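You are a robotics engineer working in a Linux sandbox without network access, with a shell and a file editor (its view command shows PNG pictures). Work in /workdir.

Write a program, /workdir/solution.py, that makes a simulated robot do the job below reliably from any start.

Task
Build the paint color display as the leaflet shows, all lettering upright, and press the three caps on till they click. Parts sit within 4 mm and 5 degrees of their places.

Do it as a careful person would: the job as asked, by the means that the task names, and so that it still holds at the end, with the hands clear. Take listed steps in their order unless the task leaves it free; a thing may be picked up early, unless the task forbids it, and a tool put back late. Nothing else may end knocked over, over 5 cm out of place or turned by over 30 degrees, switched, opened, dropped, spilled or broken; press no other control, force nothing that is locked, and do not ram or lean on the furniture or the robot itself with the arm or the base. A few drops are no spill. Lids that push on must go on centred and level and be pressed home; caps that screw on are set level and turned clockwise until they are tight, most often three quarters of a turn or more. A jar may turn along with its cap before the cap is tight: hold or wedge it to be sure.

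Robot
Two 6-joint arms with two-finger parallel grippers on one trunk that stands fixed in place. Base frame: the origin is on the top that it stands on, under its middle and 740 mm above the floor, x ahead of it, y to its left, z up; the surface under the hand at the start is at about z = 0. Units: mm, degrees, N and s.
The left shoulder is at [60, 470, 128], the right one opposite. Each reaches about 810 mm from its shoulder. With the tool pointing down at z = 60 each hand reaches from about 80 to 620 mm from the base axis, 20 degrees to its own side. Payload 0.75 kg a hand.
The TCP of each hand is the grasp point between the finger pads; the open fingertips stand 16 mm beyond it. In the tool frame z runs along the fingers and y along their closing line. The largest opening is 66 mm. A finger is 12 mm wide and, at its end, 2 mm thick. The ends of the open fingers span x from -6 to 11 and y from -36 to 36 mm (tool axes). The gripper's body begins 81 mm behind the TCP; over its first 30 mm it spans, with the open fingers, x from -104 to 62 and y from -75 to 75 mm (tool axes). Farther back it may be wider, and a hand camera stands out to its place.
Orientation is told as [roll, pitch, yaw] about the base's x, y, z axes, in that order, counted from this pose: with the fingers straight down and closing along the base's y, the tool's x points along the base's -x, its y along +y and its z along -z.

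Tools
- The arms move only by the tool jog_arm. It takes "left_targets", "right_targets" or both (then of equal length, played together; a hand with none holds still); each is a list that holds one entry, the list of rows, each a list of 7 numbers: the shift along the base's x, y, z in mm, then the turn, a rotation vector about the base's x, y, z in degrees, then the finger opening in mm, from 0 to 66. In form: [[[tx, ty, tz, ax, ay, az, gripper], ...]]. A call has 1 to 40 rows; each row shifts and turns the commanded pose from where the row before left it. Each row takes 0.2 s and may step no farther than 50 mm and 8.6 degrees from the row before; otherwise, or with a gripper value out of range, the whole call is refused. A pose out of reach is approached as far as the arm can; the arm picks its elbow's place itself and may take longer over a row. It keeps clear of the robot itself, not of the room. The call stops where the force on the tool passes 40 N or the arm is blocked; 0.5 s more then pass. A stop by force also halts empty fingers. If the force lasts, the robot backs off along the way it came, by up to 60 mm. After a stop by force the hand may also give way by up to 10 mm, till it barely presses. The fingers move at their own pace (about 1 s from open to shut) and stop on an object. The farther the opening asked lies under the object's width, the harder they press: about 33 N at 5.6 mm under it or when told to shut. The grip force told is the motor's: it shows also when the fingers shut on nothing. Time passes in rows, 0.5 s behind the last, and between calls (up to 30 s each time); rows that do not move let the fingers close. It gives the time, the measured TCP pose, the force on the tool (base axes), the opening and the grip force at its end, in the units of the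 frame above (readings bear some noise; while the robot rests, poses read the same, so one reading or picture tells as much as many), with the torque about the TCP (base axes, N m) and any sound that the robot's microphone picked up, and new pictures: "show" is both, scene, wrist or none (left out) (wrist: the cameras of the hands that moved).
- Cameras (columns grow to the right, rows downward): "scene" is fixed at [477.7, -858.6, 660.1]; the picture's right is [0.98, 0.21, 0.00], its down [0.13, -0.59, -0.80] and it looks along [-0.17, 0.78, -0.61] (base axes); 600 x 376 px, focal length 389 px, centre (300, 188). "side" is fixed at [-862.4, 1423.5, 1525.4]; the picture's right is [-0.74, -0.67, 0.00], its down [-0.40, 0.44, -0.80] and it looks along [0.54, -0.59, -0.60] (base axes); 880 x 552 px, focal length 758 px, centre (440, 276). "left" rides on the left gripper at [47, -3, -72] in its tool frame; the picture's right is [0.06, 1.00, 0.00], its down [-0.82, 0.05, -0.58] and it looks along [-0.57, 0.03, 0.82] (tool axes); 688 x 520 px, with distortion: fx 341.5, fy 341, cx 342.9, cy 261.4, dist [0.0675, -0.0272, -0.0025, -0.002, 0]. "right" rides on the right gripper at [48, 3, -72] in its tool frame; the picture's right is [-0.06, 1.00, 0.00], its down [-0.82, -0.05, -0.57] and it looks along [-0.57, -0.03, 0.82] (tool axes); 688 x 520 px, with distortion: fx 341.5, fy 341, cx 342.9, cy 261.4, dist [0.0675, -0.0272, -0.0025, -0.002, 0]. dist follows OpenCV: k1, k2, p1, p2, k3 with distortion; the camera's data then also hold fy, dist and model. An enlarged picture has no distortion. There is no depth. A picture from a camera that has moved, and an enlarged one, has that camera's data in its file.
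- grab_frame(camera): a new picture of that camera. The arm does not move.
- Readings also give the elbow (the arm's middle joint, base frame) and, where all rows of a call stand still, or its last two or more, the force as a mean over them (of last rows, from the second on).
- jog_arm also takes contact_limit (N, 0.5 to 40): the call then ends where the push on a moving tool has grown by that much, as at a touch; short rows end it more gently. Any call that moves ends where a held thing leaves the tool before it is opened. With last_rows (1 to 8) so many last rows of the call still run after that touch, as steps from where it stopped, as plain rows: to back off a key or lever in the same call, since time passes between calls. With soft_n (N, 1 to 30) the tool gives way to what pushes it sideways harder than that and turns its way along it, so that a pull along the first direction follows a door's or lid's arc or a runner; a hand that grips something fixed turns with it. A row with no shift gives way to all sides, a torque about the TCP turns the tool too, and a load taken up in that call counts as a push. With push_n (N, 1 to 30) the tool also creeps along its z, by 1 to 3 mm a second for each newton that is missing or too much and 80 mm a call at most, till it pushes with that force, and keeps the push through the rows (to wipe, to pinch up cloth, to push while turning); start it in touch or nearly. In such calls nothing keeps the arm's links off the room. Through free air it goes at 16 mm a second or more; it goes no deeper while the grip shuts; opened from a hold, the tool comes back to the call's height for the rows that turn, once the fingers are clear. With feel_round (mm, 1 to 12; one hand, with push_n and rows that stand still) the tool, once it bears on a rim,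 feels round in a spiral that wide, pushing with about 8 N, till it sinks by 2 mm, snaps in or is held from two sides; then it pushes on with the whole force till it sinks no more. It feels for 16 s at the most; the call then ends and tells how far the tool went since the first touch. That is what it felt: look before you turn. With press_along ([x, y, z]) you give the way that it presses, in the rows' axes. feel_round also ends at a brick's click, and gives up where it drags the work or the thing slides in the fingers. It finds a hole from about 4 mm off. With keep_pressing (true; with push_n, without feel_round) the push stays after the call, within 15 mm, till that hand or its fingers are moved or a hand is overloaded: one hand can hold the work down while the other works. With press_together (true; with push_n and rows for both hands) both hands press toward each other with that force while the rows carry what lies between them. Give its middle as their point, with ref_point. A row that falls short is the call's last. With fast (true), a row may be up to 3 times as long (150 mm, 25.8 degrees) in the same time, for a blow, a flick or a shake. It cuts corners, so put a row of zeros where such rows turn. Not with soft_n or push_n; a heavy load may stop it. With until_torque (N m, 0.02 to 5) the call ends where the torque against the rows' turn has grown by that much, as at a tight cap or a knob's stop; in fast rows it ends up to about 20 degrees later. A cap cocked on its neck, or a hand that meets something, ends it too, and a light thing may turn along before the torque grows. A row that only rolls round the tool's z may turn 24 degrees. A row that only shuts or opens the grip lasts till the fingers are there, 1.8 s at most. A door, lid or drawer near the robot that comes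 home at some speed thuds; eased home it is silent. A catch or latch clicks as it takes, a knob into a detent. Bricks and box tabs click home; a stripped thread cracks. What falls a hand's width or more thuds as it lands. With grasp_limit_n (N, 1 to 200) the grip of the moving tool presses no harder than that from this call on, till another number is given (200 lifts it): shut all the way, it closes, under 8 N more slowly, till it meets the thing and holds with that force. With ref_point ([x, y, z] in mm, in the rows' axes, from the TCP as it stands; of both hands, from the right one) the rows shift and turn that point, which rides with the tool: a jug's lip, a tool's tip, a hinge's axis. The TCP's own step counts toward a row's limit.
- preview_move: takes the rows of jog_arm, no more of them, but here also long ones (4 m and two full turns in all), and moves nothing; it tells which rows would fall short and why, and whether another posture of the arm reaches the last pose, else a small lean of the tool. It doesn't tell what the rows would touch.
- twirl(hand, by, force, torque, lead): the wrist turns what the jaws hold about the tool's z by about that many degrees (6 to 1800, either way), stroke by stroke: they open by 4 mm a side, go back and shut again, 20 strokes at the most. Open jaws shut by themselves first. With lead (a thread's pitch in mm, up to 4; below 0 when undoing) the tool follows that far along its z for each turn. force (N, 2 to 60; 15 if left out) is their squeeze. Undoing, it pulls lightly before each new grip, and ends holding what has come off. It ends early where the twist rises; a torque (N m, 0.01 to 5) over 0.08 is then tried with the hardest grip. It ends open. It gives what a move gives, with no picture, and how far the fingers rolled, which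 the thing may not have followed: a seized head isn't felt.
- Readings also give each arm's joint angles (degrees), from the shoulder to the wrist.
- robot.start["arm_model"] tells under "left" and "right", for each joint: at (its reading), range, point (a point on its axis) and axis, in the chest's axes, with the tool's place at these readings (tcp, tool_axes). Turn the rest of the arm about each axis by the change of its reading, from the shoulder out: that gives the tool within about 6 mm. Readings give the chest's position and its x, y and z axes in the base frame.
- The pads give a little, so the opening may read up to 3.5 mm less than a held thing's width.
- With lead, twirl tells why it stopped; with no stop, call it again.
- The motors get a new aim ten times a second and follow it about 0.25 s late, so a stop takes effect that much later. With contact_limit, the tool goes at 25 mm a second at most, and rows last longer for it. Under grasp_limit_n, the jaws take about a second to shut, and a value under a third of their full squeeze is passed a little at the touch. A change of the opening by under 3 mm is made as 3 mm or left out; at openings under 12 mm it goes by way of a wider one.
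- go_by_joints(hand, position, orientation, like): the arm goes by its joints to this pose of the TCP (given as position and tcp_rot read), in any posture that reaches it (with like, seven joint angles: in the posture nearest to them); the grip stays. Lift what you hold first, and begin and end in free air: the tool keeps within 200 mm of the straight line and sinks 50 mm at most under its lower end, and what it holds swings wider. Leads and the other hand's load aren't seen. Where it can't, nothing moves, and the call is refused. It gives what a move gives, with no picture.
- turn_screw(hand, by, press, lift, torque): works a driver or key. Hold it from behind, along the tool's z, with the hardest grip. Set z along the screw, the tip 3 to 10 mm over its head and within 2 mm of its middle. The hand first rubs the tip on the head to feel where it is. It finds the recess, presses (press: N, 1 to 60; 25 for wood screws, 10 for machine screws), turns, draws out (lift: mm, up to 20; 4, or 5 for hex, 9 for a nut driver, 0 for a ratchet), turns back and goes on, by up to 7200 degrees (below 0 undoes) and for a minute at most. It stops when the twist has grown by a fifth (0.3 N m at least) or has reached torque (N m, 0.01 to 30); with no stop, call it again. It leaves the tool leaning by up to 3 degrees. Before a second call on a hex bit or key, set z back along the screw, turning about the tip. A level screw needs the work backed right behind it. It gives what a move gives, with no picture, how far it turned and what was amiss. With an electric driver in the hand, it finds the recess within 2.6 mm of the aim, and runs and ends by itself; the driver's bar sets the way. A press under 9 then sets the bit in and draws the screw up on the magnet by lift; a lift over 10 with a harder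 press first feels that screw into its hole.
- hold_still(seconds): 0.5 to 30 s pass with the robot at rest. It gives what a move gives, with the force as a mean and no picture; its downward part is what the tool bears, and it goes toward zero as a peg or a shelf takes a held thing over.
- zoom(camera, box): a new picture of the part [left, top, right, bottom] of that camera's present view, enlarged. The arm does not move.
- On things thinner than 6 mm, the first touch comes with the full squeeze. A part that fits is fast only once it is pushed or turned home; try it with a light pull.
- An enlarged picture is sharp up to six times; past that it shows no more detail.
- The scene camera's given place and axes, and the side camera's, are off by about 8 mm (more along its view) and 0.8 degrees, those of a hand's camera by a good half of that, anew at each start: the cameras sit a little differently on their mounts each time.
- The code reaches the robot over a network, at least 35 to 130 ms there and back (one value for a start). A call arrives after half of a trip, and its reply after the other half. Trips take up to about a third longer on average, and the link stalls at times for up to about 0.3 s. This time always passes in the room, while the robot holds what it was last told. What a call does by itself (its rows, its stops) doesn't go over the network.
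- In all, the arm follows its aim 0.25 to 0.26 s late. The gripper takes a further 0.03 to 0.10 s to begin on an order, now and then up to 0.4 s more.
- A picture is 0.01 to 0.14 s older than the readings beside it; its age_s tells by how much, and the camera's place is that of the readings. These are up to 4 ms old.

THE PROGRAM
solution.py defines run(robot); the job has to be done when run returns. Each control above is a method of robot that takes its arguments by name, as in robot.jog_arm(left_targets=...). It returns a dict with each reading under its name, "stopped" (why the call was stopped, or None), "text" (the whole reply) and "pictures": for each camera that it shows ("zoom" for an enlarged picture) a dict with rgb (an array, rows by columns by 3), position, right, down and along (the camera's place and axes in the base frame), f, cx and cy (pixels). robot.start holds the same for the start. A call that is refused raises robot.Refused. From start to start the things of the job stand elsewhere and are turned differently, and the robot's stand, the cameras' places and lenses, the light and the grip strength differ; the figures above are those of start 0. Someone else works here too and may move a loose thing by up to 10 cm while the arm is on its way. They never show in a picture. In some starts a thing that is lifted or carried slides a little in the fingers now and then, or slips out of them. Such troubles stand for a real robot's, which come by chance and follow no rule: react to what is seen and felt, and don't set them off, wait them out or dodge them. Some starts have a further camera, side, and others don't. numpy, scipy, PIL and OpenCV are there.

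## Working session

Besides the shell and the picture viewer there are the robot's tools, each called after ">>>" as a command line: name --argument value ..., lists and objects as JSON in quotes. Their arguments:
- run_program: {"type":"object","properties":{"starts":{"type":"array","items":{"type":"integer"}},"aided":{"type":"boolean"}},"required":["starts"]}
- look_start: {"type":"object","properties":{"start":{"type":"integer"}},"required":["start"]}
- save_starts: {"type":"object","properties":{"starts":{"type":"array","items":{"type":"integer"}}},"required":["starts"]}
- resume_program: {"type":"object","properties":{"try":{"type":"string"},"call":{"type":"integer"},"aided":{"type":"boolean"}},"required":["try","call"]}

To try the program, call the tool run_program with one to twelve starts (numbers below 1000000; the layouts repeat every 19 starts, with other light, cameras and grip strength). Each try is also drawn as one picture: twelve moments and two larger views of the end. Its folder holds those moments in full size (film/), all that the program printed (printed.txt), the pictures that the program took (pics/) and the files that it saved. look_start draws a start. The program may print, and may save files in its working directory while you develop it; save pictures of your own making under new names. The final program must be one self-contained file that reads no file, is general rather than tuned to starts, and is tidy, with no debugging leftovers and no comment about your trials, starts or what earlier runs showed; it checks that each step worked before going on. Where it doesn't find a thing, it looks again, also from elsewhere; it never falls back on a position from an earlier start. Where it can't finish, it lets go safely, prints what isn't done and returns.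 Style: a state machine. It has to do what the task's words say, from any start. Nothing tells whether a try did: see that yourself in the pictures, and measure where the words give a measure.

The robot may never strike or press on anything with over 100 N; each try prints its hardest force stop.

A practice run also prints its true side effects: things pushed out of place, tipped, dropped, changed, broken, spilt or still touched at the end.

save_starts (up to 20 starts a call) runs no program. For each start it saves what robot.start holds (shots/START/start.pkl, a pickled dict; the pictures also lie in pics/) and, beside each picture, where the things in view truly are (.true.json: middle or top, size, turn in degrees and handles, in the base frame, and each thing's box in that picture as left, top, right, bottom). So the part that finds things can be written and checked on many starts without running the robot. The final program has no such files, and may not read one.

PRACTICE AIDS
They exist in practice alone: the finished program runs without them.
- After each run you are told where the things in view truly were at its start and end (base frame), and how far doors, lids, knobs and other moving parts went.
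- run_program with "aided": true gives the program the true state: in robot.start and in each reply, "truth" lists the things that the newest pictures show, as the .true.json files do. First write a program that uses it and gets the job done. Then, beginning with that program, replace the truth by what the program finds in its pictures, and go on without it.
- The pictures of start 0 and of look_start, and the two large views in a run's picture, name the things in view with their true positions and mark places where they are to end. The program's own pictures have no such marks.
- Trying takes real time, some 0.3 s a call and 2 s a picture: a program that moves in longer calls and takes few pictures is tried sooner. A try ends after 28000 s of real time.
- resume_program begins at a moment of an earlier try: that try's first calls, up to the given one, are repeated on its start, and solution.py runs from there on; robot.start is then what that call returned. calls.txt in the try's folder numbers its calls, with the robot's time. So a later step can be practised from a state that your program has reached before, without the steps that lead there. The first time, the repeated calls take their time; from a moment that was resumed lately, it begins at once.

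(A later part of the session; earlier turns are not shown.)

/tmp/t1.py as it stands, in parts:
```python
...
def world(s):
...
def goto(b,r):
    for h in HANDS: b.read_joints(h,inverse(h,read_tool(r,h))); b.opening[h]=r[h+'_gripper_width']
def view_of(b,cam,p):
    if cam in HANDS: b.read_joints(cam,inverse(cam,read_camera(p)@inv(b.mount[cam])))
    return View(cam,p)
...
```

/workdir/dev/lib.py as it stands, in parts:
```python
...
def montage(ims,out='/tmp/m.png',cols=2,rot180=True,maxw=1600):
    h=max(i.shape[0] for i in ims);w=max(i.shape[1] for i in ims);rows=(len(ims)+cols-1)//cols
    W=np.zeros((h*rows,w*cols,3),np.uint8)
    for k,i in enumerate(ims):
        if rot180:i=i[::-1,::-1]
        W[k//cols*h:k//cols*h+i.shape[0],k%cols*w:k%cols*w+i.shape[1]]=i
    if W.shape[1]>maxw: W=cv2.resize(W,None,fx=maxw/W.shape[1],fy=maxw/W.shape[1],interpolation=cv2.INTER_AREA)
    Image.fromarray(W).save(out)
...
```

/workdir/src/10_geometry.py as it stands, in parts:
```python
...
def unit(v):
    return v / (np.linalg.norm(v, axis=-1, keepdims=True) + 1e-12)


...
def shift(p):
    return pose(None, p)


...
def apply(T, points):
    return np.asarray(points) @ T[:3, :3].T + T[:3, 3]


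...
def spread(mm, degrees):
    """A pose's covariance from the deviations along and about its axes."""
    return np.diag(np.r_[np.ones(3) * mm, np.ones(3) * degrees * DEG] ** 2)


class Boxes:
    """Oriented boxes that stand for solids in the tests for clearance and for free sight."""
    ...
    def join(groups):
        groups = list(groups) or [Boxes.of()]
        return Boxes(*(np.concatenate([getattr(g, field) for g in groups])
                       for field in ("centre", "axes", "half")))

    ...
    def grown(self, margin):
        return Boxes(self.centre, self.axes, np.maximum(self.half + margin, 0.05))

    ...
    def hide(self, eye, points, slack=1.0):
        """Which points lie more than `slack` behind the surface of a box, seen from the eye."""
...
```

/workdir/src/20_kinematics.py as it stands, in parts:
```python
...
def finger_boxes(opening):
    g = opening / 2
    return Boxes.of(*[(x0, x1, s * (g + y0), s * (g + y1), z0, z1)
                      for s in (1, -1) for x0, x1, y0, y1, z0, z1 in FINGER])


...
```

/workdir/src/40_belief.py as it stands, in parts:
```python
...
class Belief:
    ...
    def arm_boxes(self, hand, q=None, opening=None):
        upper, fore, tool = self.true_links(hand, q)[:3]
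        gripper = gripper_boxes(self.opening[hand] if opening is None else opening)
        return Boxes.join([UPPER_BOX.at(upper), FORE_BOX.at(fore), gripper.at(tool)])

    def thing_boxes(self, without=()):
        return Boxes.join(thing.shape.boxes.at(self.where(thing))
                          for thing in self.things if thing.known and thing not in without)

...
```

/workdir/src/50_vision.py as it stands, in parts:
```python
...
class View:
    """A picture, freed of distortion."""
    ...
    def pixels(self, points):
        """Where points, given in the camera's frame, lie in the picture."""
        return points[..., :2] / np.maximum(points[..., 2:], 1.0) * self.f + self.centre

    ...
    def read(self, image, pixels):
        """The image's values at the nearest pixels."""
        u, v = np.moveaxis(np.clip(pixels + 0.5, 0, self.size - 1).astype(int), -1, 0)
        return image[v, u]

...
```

View /workdir/start0/pics/000_scene.png

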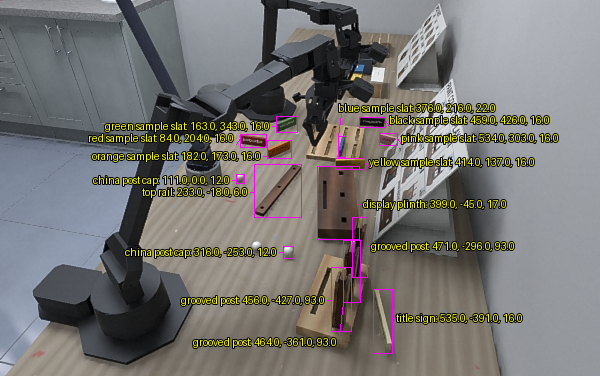

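View /workdir/start0/pics/000_side.png

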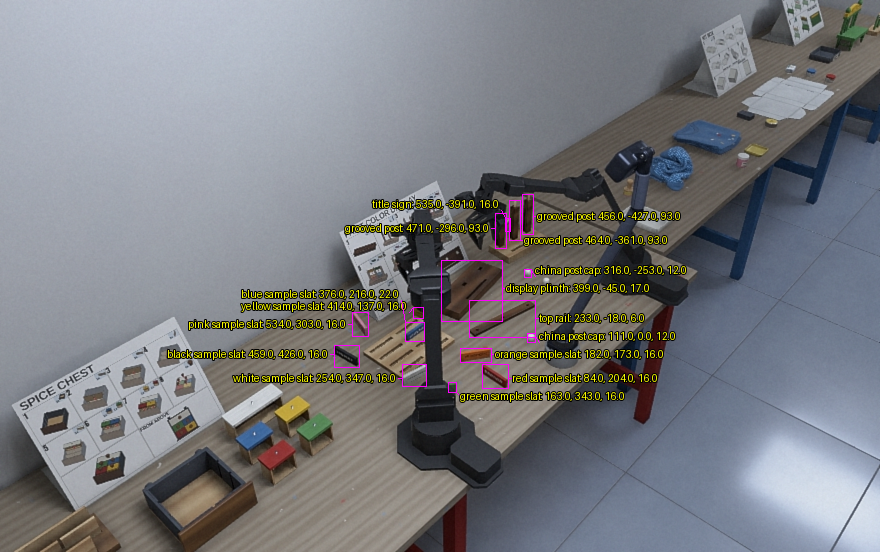

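```bash
cd /workdir; sed -n 151,330p /tmp/truth.txt | awk '{$1=$1};1' | sed 's/sample slat//; s/\[88.0, 10.0, 32.0\]//; s/\[[0-9.]*, [0-9.]*, [0-9.]*\] yaw/yaw/; s/\.0//g; s/tilt 0//' | paste -sd'|' | sed 's/|start/\nstart/g'; ls runs; ls /tmp/*.png | head -50
```

```text
top rail [180, 254, 6] yaw -120 |white  [292, 424, 22]  yaw -90 |yellow  [472, 303, 16]  yaw 68 
start 9 ['left', 'right', 'scene', 'side']|black  [65, 173, 16]  yaw 86 |blue  [291, 416, 16]  yaw 153 |china post cap [93, -339, 12] yaw 154 |china post cap [471, -440, 12] yaw 27 |display plinth [257, -11, 17] yaw -92 |green  [386, 186, 16]  yaw -135 |grooved post [332, -216, 93] yaw -70 |grooved post [355, -278, 93] yaw -70 |grooved post [377, -340, 93] yaw -70 |orange  [263, 315, 22]  yaw -87 |pink  [396, 342, 16]  yaw -52 |red  [560, 208, 16]  yaw -144 |title sign [68, -245, 16] yaw 103 |top rail [137, -115, 6] yaw 91 |white  [106, 63, 16]  yaw -132 |yellow  [372, 9, 16]  yaw -68 
start 10 ['left', 'right', 'scene', 'side']|black  [368, 274, 22]  yaw -90 |blue  [374, 89, 16]  yaw 1 |china post cap [214, -300, 12] yaw 16 |china post cap [421, -412, 12] yaw 56 |display plinth [380, -118, 17] yaw -95 |green  [428, 147, 16]  yaw 136 |grooved post [340, -444, 93] yaw -98 |grooved post [349, -379, 93] yaw -98 |grooved post [358, -313, 93] yaw -98 |orange  [560, 207, 16]  yaw -156 |pink  [103, 132, 16]  yaw 76 |red  [244, -4, 16]  yaw 79 |title sign [209, -170, 16] yaw -168 |top rail [101, -118, 6] yaw -86 |white  [131, 277, 16]  yaw -119 |yellow  [531, 142, 16]  yaw -25 
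start 11 ['left', 'right', 'scene', 'side']|black  [503, 503, 16]  yaw -73 |blue  [445, 165, 16]  yaw 80 |china post cap [173, -97, 12] yaw -3 |china post cap [240, -226, 12] yaw 176 |display plinth [340, 33, 17] yaw -83 |green  [192, 355, 16]  yaw 72 |grooved post [418, -317, 93] yaw -94 |grooved post [422, -251, 93] yaw -94 |grooved post [426, -185, 93] yaw -94 |orange  [376, 424, 22]  yaw -90 |pink  [569, 312, 16]  yaw 125 |red  [143, 139, 16]  yaw -98 |title sign [508, -272, 16] yaw 96 |top rail [223, 45, 6] yaw 87 |white  [64, 169, 16]  yaw -8 |yellow  [365, 559, 16]  yaw -120 
start 12 ['left', 'right', 'scene', 'side']|black  [139, 159, 16]  yaw 96 |blue  [489, 363, 16]  yaw -30 |china post cap [129, -13, 12] yaw -100 |china post cap [518, -428, 12] yaw -20 |display plinth [413, -84, 17] yaw 88 |green  [253, 55, 16]  yaw 137 |grooved post [320, -441, 93] yaw -90 |grooved post [320, -375, 93] yaw -90 |grooved post [320, -309, 93] yaw -90 |orange  [135, 304, 16]  yaw 175 |pink  [552, 231, 16]  yaw 76 |red  [240, 190, 16]  yaw 72 |title sign [277, -97, 28] yaw 162 |top rail [268, -132, 6] yaw 90 |white  [292, 274, 22]  yaw -90 |yellow  [452, 91, 5]  yaw 13 tilt 90
start 13 ['left', 'right', 'scene', 'side']|black  [481, 244, 16]  yaw -3 |blue  [350, -20, 16]  yaw 102 |china post cap [159, -153, 12] yaw -64 |china post cap [421, -483, 12] yaw -128 |display plinth [251, -14, 17] yaw -92 |green  [283, 449, 16]  yaw -37 |grooved post [362, -359, 93] yaw -102 |grooved post [376, -294, 93] yaw -102 |grooved post [390, -230, 93] yaw -102 |orange  [119, 219, 16]  yaw 89 |pink  [142, -63, 16]  yaw 106 |red  [497, 355, 16]  yaw -29 |title sign [60, -195, 16] yaw -153 |top rail [83, -16, 6] yaw -89 |white  [153, 65, 16]  yaw -98 |yellow  [53, 230, 16]  yaw 67 
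start 14 ['left', 'right', 'scene', 'side']|black  [470, 118, 16]  yaw 40 |blue  [476, 244, 16]  yaw -99 |china post cap [220, -363, 12] yaw 40 |china post cap [447, -44, 12] yaw 118 |display plinth [355, 70, 17] yaw -90 |green  [546, 365, 16]  yaw 108 |grooved post [466, -177, 93] yaw -79 |grooved post [478, -242, 93] yaw -79 |grooved post [490, -307, 93] yaw -79 |orange  [540, 509, 16]  yaw 165 |pink  [183, 301, 16]  yaw 86 |red  [334, 316, 22]  yaw -90 |title sign [268, -219, 16] yaw -173 |top rail [145, 51, 6] yaw -68 |white  [225, 430, 16]  yaw -92 |yellow  [474, 370, 16]  yaw 75 
start 15 ['left', 'right', 'scene', 'side']|black  [484, 191, 16]  yaw 179 |blue  [394, 68, 16]  yaw 106 |china post cap [185, -367, 12] yaw -122 |china post cap [286, -398, 12] yaw 179 |display plinth [217, -173, 17] yaw -66 |green  [473, 371, 16]  yaw -85 |grooved post [422, -357, 93] yaw -94 |grooved post [426, -291, 93] yaw -94 |grooved post [430, -225, 93] yaw -94 |orange  [179, 337, 16]  yaw -16 |pink  [269, 35, 16]  yaw -67 |red  [375, 135, 5]  yaw 175 tilt 90|title sign [476, -85, 16] yaw 65 |top rail [181, 108, 6] yaw 84 |white  [374, 450, 16]  yaw -40 |yellow  [274, 144, 16]  yaw 129 
start 16 ['left', 'right', 'scene', 'side']|black  [505, 404, 16]  yaw 149 |blue  [467, 86, 16]  yaw -101 |china post cap [181, -236, 12] yaw -26 |china post cap [329, -466, 12] yaw -47 |display plinth [349, -6, 17] yaw -76 |green  [173, 341, 16]  yaw 51 |grooved post [327, -207, 93] yaw -84 |grooved post [334, -273, 93] yaw -84 |grooved post [340, -339, 93] yaw -84 |orange  [326, 374, 22]  yaw -90 |pink  [72, 217, 16]  yaw 159 |red  [284, 266, 22]  yaw -90 |title sign [189, -26, 4] yaw -102 tilt 90|top rail [177, 71, 6] yaw -122 |white  [294, 493, 16]  yaw -42 |yellow  [471, 310, 16]  yaw 37 
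start 17 ['left', 'right', 'scene', 'side']|black  [438, 274, 16]  yaw 94 |blue  [237, 537, 16]  yaw 174 |china post cap [99, -319, 12] yaw -126 |china post cap [202, -135, 12] yaw 156 |display plinth [304, 62, 17] yaw -92 |green  [151, 283, 16]  yaw -91 |grooved post [386, -270, 93] yaw -90 |grooved post [386, -204, 93] yaw -90 |grooved post [386, -138, 93] yaw -90 |orange  [347, 240, 16]  yaw -6 |pink  [533, 326, 16]  yaw -171 |red  [126, 151, 16]  yaw -88 |title sign [121, -74, 16] yaw -111 |top rail [191, 63, 6] yaw -93 |white  [242, 424, 22]  yaw -90 |yellow  [425, 130, 16]  yaw 178 
start 18 ['left', 'right', 'scene', 'side']|black  [173, 124, 16]  yaw -76 |blue  [376, 266, 22]  yaw -90 |china post cap [163, -191, 12] yaw 66 |china post cap [456, -53, 12] yaw -91 |display plinth [336, 25, 17] yaw -85 |green  [153, 359, 16]  yaw 19 |grooved post [313, -250, 93] yaw -55 |grooved post [351, -304, 93] yaw -55 |grooved post [389, -357, 93] yaw -55 |orange  [524, 369, 16]  yaw -166 |pink  [176, -88, 16]  yaw -110 |red  [498, 288, 16]  yaw -81 |title sign [525, -332, 16] yaw 81 |top rail [227, -30, 6] yaw -89 |white  [208, 277, 16]  yaw -168 |yellow  [481, 111, 16]  yaw 34 
002_start1
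003_start0
004_start0
005_start0
005_start19
005_start38
006_start0
007_start3
008_start1
008_start104
008_start12
008_start13
008_start15
008_start16
008_start218
008_start5
008_start6
008_start8
009_start4
010_start4
011_start4
012_start4
013_start4
/tmp/a.png
/tmp/b.png
/tmp/c.png
/tmp/m.png
/tmp/m2.png
/tmp/scenes0.png
/tmp/scenes1.png
/tmp/scenes2.png
/tmp/scenes3.png
```

```bash
cd /workdir; cat > /tmp/v1.py <<'E'
import sys; sys.path.insert(0,'/tmp')
from t1 import *
s=int(sys.argv[1]); L=pickle.load(open(f'/workdir/runs/008_start{s}/survey.pkl','rb'))
montage([View(c,p).rgb for c,p,r,t in L[:16]],cols=4,maxw=2000)
E
python /tmp/v1.py 12
```

```text
(no output)
```

View /tmp/m.png

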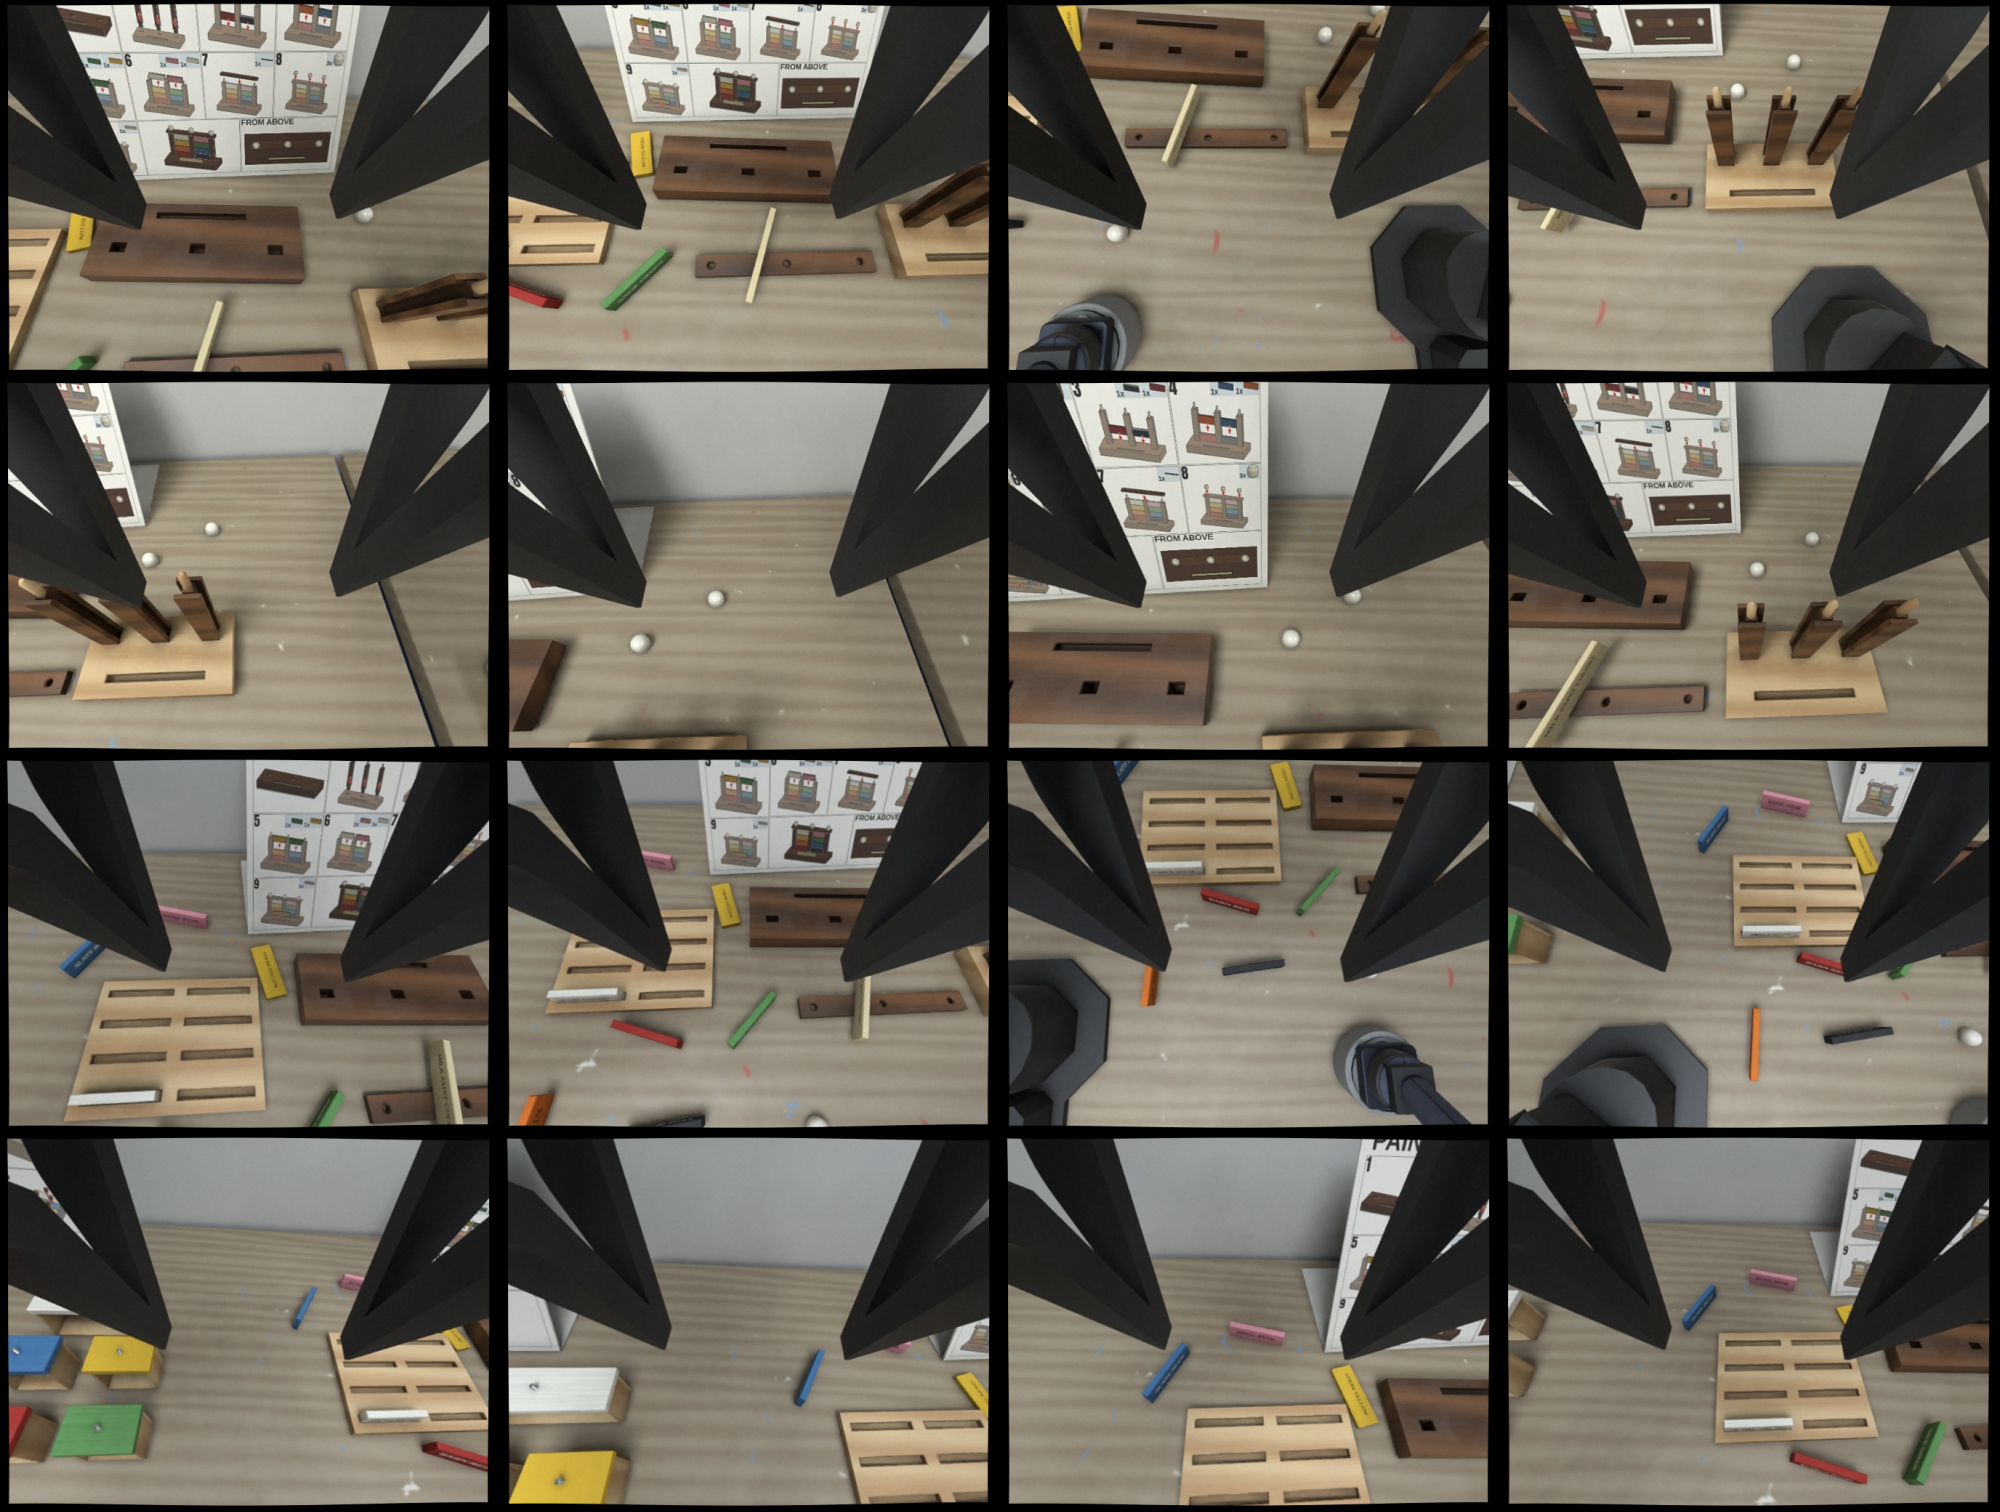

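```bash
cd /workdir; cat > /tmp/c1.py <<'E'
import sys; sys.path.insert(0,'/tmp')
from t1 import *
S={}
rng=np.random.default_rng(0)
def surf(shape,n=400):
    B=shape.boxes; k=rng.integers(len(B.half),size=n); u=rng.uniform(-1,1,(n,3)); h=B.half[k]
    area=np.c_[h[:,1]*h[:,2],h[:,0]*h[:,2],h[:,0]*h[:,1]]; ax=(rng.uniform(size=(n,1))*area.sum(1,keepdims=True)>area.cumsum(1)).sum(1)
    p=u*np.maximum(h-2.5,0); p[np.arange(n),ax]=np.sign(u[np.arange(n),ax])*h[np.arange(n),ax]
    N=np.eye(3)[ax]*np.sign(u[np.arange(n),ax])[:,None]
    return B.centre[k]+p,N
for s in (1,5,6,8,12,13,15,16,104,218):
    b=world(s); L=pickle.load(open(f'/workdir/runs/008_start{s}/survey.pkl','rb')); Cs=pickle.load(open(f'/tmp/cams{s}.pkl','rb'))
    posts=sorted([t for t in b.things if t.kind=='post'],key=lambda t:t.truth[1,3]); T=posts[1].truth@shift([0,-24,14.4-93])
    h=b.add('holder','holder'); b.put(h,None,T,spread(1,1)); h.truth=T
    for (cam,p,r,t),C in zip(L,Cs):
        goto(b,r); v=view_of(b,cam,p)
        arms=Boxes.join([MAST,ARM_FEET]+[finger_boxes(66).grown(6).at(C@inv(b.mount[cam])) if hd==cam else b.arm_boxes(hd).grown(25) for hd in HANDS])
        sm=cv2.GaussianBlur(v.rgb.astype(np.float32),(0,0),1.0)
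        def look(P,scr):
            Q=apply(inv(C),P); u=v.pixels(Q); ok=(Q[:,2]>30)&v.read(v.valid,u)
            if ok.any(): ok[ok]=~scr.hide(C[:3,3],P[ok],1.0)
            return v.read(sm,u[ok])
        G=np.c_[rng.uniform(0,520,3000),rng.uniform(-620,620,3000),np.zeros(3000)]
        tb=look(G,Boxes.join([arms,b.thing_boxes().grown(3)]))
        if len(tb)<50: continue
        ref=np.median(tb,0)
        if cam in('scene','side') or p is L[0][1] or p is L[8][1]: print(s,cam,ref)
        def add(n,c):
            if len(c): S.setdefault((n,cam in HANDS),[]).append(np.log((c+4)/(ref+4)))
        add('table',tb[::5])
        for th in b.things:
            if th.truth[2,2]<.5 and th.kind=='sign': continue
            P,N=surf(th.shape)
            if th.kind=='cap': P=unit(P)*9.5; N=unit(P)
            P=apply(th.truth,P); N=N@th.truth[:3,:3].T; f=(unit(C[:3,3]-P)*N).sum(1); k=(f>.3)&(rng.uniform(size=len(f))<f)
            if k.any(): add(th.name.split()[0] if th.kind=='slat' else th.kind,look(P[k],Boxes.join([arms,b.thing_boxes([th]).grown(2)])))
S={k:np.vstack(v) for k,v in S.items()}; pickle.dump(S,open('/tmp/cols.pkl','wb'))
F=lambda c:np.c_[c[:,0]-c[:,1],c[:,2]-c[:,1],c.mean(1)]
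for k in sorted(S):
    f=F(S[k]); print(k,len(f),*[np.percentile(f[:,i],[5,25,50,75,95]) for i in range(3)])
E
python /tmp/c1.py
```

```text
1 right [149.93 130.79 109.12]
1 left [156.23 137.31 112.45]
1 scene [131.95 119.01  99.93]
1 side [150.55 135.34 114.87]
5 right [162.66 147.31 125.13]
5 left [134.93 119.25  94.33]
5 scene [140.43 127.01 108.96]
5 side [122.03 112.17  96.92]
6 right [155.6  143.13 124.27]
6 left [143.87 134.91 115.82]
6 scene [145.11 153.73 142.69]
6 side [114.9  106.73  92.48]
8 right [164.86 157.21 141.14]
8 left [143.47 135.84 118.36]
8 scene [146.7  136.01 117.12]
8 side [158.36 146.23 128.47]
12 right [146.15 136.39 116.26]
12 left [138.99 129.92 110.02]
12 scene [162.26 143.05 122.32]
12 side [147.15 136.02 119.29]
13 right [153.31 145.34 127.59]
13 left [150.93 140.84 120.22]
13 scene [145.47 135.1  105.85]
13 side [137.11 128.38 112.18]
15 right [155.96 144.95 120.73]
15 left [148.6  141.69 118.69]
15 scene [161.41 145.03 118.48]
15 side [160.81 145.38 119.61]
16 right [133.7  121.53 106.64]
16 left [154.76 142.44 125.43]
16 scene [166.77 157.12 141.82]
16 side [174.04 161.19 144.17]
104 right [163.12 149.08 134.09]
104 left [137.88 134.18 124.95]
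104 scene [149.81 137.29 122.69]
104 side [166.29 160.61 149.83]
218 right [154.41 143.74 124.86]
218 left [145.86 131.68 112.5 ]
218 scene [121.64 111.68  98.59]
218 side [118.99 114.13  98.22]
('black', False) 1449 [-0.08 -0.05 -0.03  0.    0.05] [-0.03  0.03  0.09  0.12  0.17] [-1.68 -1.31 -0.92 -0.6   0.02]
('black', True) 1940 [-0.11 -0.1  -0.07 -0.05  0.  ] [0.04 0.12 0.17 0.21 0.24] [-1.58 -1.24 -0.87 -0.78 -0.59]
('blue', False) 898 [-0.47 -0.39 -0.32 -0.2  -0.02] [0.01 0.25 0.35 0.39 0.44] [-1.05 -0.71 -0.4  -0.11  0.1 ]
('blue', True) 2184 [-0.54 -0.52 -0.48 -0.33 -0.15] [0.22 0.36 0.44 0.47 0.49] [-0.96 -0.73 -0.34 -0.18 -0.12]
('cap', False) 2138 [-0.1  -0.08 -0.07 -0.06 -0.03] [0.04 0.08 0.1  0.11 0.13] [-0.16  0.14  0.31  0.42  0.54]
('cap', True) 4789 [-0.08 -0.08 -0.07 -0.06 -0.05] [0.07 0.09 0.1  0.11 0.13] [0.07 0.3  0.42 0.48 0.55]
('green', False) 936 [-0.44 -0.36 -0.3  -0.2  -0.01] [-0.37 -0.29 -0.24 -0.18  0.01] [-1.07 -0.75 -0.44 -0.22  0.01]
('green', True) 2425 [-0.47 -0.45 -0.42 -0.33 -0.18] [-0.38 -0.32 -0.3  -0.25 -0.1 ] [-0.97 -0.73 -0.37 -0.24 -0.16]
('holder', False) 1307 [0.02 0.06 0.09 0.11 0.14] [-0.19 -0.15 -0.13 -0.1  -0.01] [-0.72 -0.31 -0.05  0.06  0.19]
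('holder', True) 4362 [0.05 0.07 0.09 0.11 0.12] [-0.18 -0.15 -0.13 -0.12 -0.1 ] [-0.52 -0.16  0.04  0.13  0.24]
('orange', False) 916 [0.   0.34 0.43 0.58 0.64] [-0.85 -0.68 -0.44 -0.29  0.01] [-1.31 -1.12 -0.73 -0.18  0.03]
('orange', True) 1796 [0.4  0.46 0.49 0.53 0.59] [-0.71 -0.6  -0.57 -0.53 -0.33] [-1.19 -0.82 -0.27 -0.19 -0.08]
('pink', False) 720 [-0.1  -0.    0.2   0.26  0.37] [0.01 0.03 0.18 0.21 0.23] [-0.5  -0.24  0.12  0.24  0.34]
('pink', True) 1780 [0.19 0.26 0.28 0.34 0.37] [0.13 0.21 0.23 0.24 0.26] [-0.52 -0.4   0.11  0.23  0.33]
('plinth', False) 1451 [0.01 0.11 0.17 0.2  0.25] [-0.19 -0.11 -0.06 -0.01  0.06] [-1.37 -0.7  -0.53 -0.4  -0.06]
('plinth', True) 4857 [0.08 0.14 0.17 0.2  0.24] [-0.18 -0.09 -0.05 -0.01  0.05] [-1.23 -0.71 -0.55 -0.41 -0.26]
('post', False) 2936 [-0.03  0.07  0.22  0.27  0.34] [-0.33 -0.24 -0.18 -0.08  0.04] [-1.7  -1.14 -0.8  -0.21  0.22]
('post', True) 4483 [0.07 0.16 0.26 0.28 0.3 ] [-0.3  -0.27 -0.24 -0.17 -0.1 ] [-1.36 -1.05 -0.87 -0.56  0.1 ]
('rail', False) 1285 [0.02 0.12 0.16 0.19 0.23] [-0.16 -0.1  -0.06 -0.02  0.02] [-1.13 -0.57 -0.43 -0.33  0.02]
('rail', True) 3167 [0.06 0.1  0.13 0.17 0.21] [-0.12 -0.05 -0.01  0.03  0.06] [-0.8  -0.5  -0.36 -0.24 -0.13]
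('red', False) 627 [0.23 0.41 0.58 0.73 0.94] [-0.09 -0.01  0.03  0.05  0.09] [-1.3  -0.96 -0.58 -0.43 -0.24]
('red', True) 3509 [0.22 0.56 0.81 0.88 0.94] [-0.    0.04  0.06  0.08  0.12] [-1.19 -0.91 -0.61 -0.5  -0.26]
('sign', False) 654 [-0.03 -0.02  0.    0.02  0.06] [-0.18 -0.11 -0.09 -0.05 -0.01] [-0.77 -0.32 -0.15  0.24  0.36]
('sign', True) 1397 [-0.03 -0.02 -0.01  0.02  0.04] [-0.15 -0.11 -0.07 -0.06 -0.05] [-0.5  -0.25  0.23  0.35  0.4 ]
('table', False) 4763 [-0.04 -0.01 -0.    0.01  0.09] [-0.11 -0.01  0.    0.02  0.07] [-0.42 -0.09  0.    0.07  0.19]
('table', True) 12524 [-0.03 -0.01  0.    0.01  0.09] [-0.1  -0.01  0.    0.02  0.05] [-0.29 -0.07  0.    0.07  0.19]
('white', False) 1305 [-0.08 -0.06 -0.04  0.01  0.05] [-0.06 -0.    0.06  0.09  0.13] [-0.66 -0.15 -0.01  0.21  0.53]
('white', True) 1881 [-0.1  -0.08 -0.07 -0.05 -0.02] [0.03 0.09 0.11 0.13 0.15] [-0.29 -0.14  0.39  0.48  0.58]
('yellow', False) 962 [0.03 0.07 0.11 0.15 0.18] [-1.1  -0.88 -0.63 -0.46 -0.  ] [-0.95 -0.72 -0.42 -0.06  0.16]
('yellow', True) 2866 [0.06 0.09 0.1  0.13 0.15] [-0.92 -0.86 -0.83 -0.79 -0.49] [-0.75 -0.59 -0.24 -0.07  0.06]
```

```bash
cd /workdir; cat > /tmp/c2.py <<'E'
import sys; sys.path.insert(0,'/tmp')
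from t1 import *
COLOURS={"table":((0,0,-0.1),(0.022,0.025,0.25)),
"red":((0.72,0.06,-0.7),(0.17,0.05,0.35)),"black":((-0.07,0.16,-1.1),(0.05,0.08,0.35)),
"orange":((0.5,-0.55,-0.55),(0.08,0.14,0.4)),"blue":((-0.43,0.4,-0.45),(0.12,0.08,0.35)),
"yellow":((0.1,-0.78,-0.3),(0.05,0.16,0.35)),"green":((-0.38,-0.28,-0.5),(0.1,0.07,0.35)),
"white":((-0.07,0.11,0.2),(0.025,0.03,0.3)),"pink":((0.28,0.21,-0.05),(0.06,0.045,0.35)),
"cream":((-0.01,-0.095,0.05),(0.022,0.033,0.33)),"pale":((0.09,-0.135,-0.05),(0.025,0.03,0.27)),"dark":((0.19,-0.1,-0.7),(0.07,0.11,0.3))}
PAL=np.array([(128,128,128),(255,0,0),(0,0,0),(255,128,0),(0,0,255),(255,255,0),(0,200,0),(255,255,255),(255,128,255),(0,255,255),(220,180,120),(100,50,0)],np.uint8)
ims=[]
for s,i in eval(sys.argv[1]):
    L=pickle.load(open(f'/workdir/runs/008_start{s}/survey.pkl','rb')); Cs=pickle.load(open(f'/tmp/cams{s}.pkl','rb'))
    v=View(*L[i][:2]); C=Cs[i]; sm=np.log(cv2.GaussianBlur(v.rgb.astype(np.float32),(0,0),1.0)+4)
    rng=np.random.default_rng(0);G=np.c_[rng.uniform(0,520,3000),rng.uniform(-620,620,3000),np.zeros(3000)]
    Q=apply(inv(C),G);u=v.pixels(Q);ok=(Q[:,2]>30)&v.read(v.valid,u); t=v.read(sm,u[ok]); t=t[t.mean(1)>np.percentile(t.mean(1),75)-.4]
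    F=lambda c:np.stack([c[...,0]-c[...,1],c[...,2]-c[...,1],c.mean(-1)],-1)
    f=F(sm)-np.median(F(t),0)
    cost=np.stack([(((f-m)/sg)**2).sum(-1)+2*np.log(sg).sum() for m,sg in COLOURS.values()])
    ims+=[v.rgb,PAL[cost.argmin(0)]]
montage(ims,cols=4,maxw=2000)
E
python /tmp/c2.py "[(12,1),(12,9),(5,2),(16,1),(104,3),(6,16),(8,0),(13,10)]"
```

```text
(no output)
```

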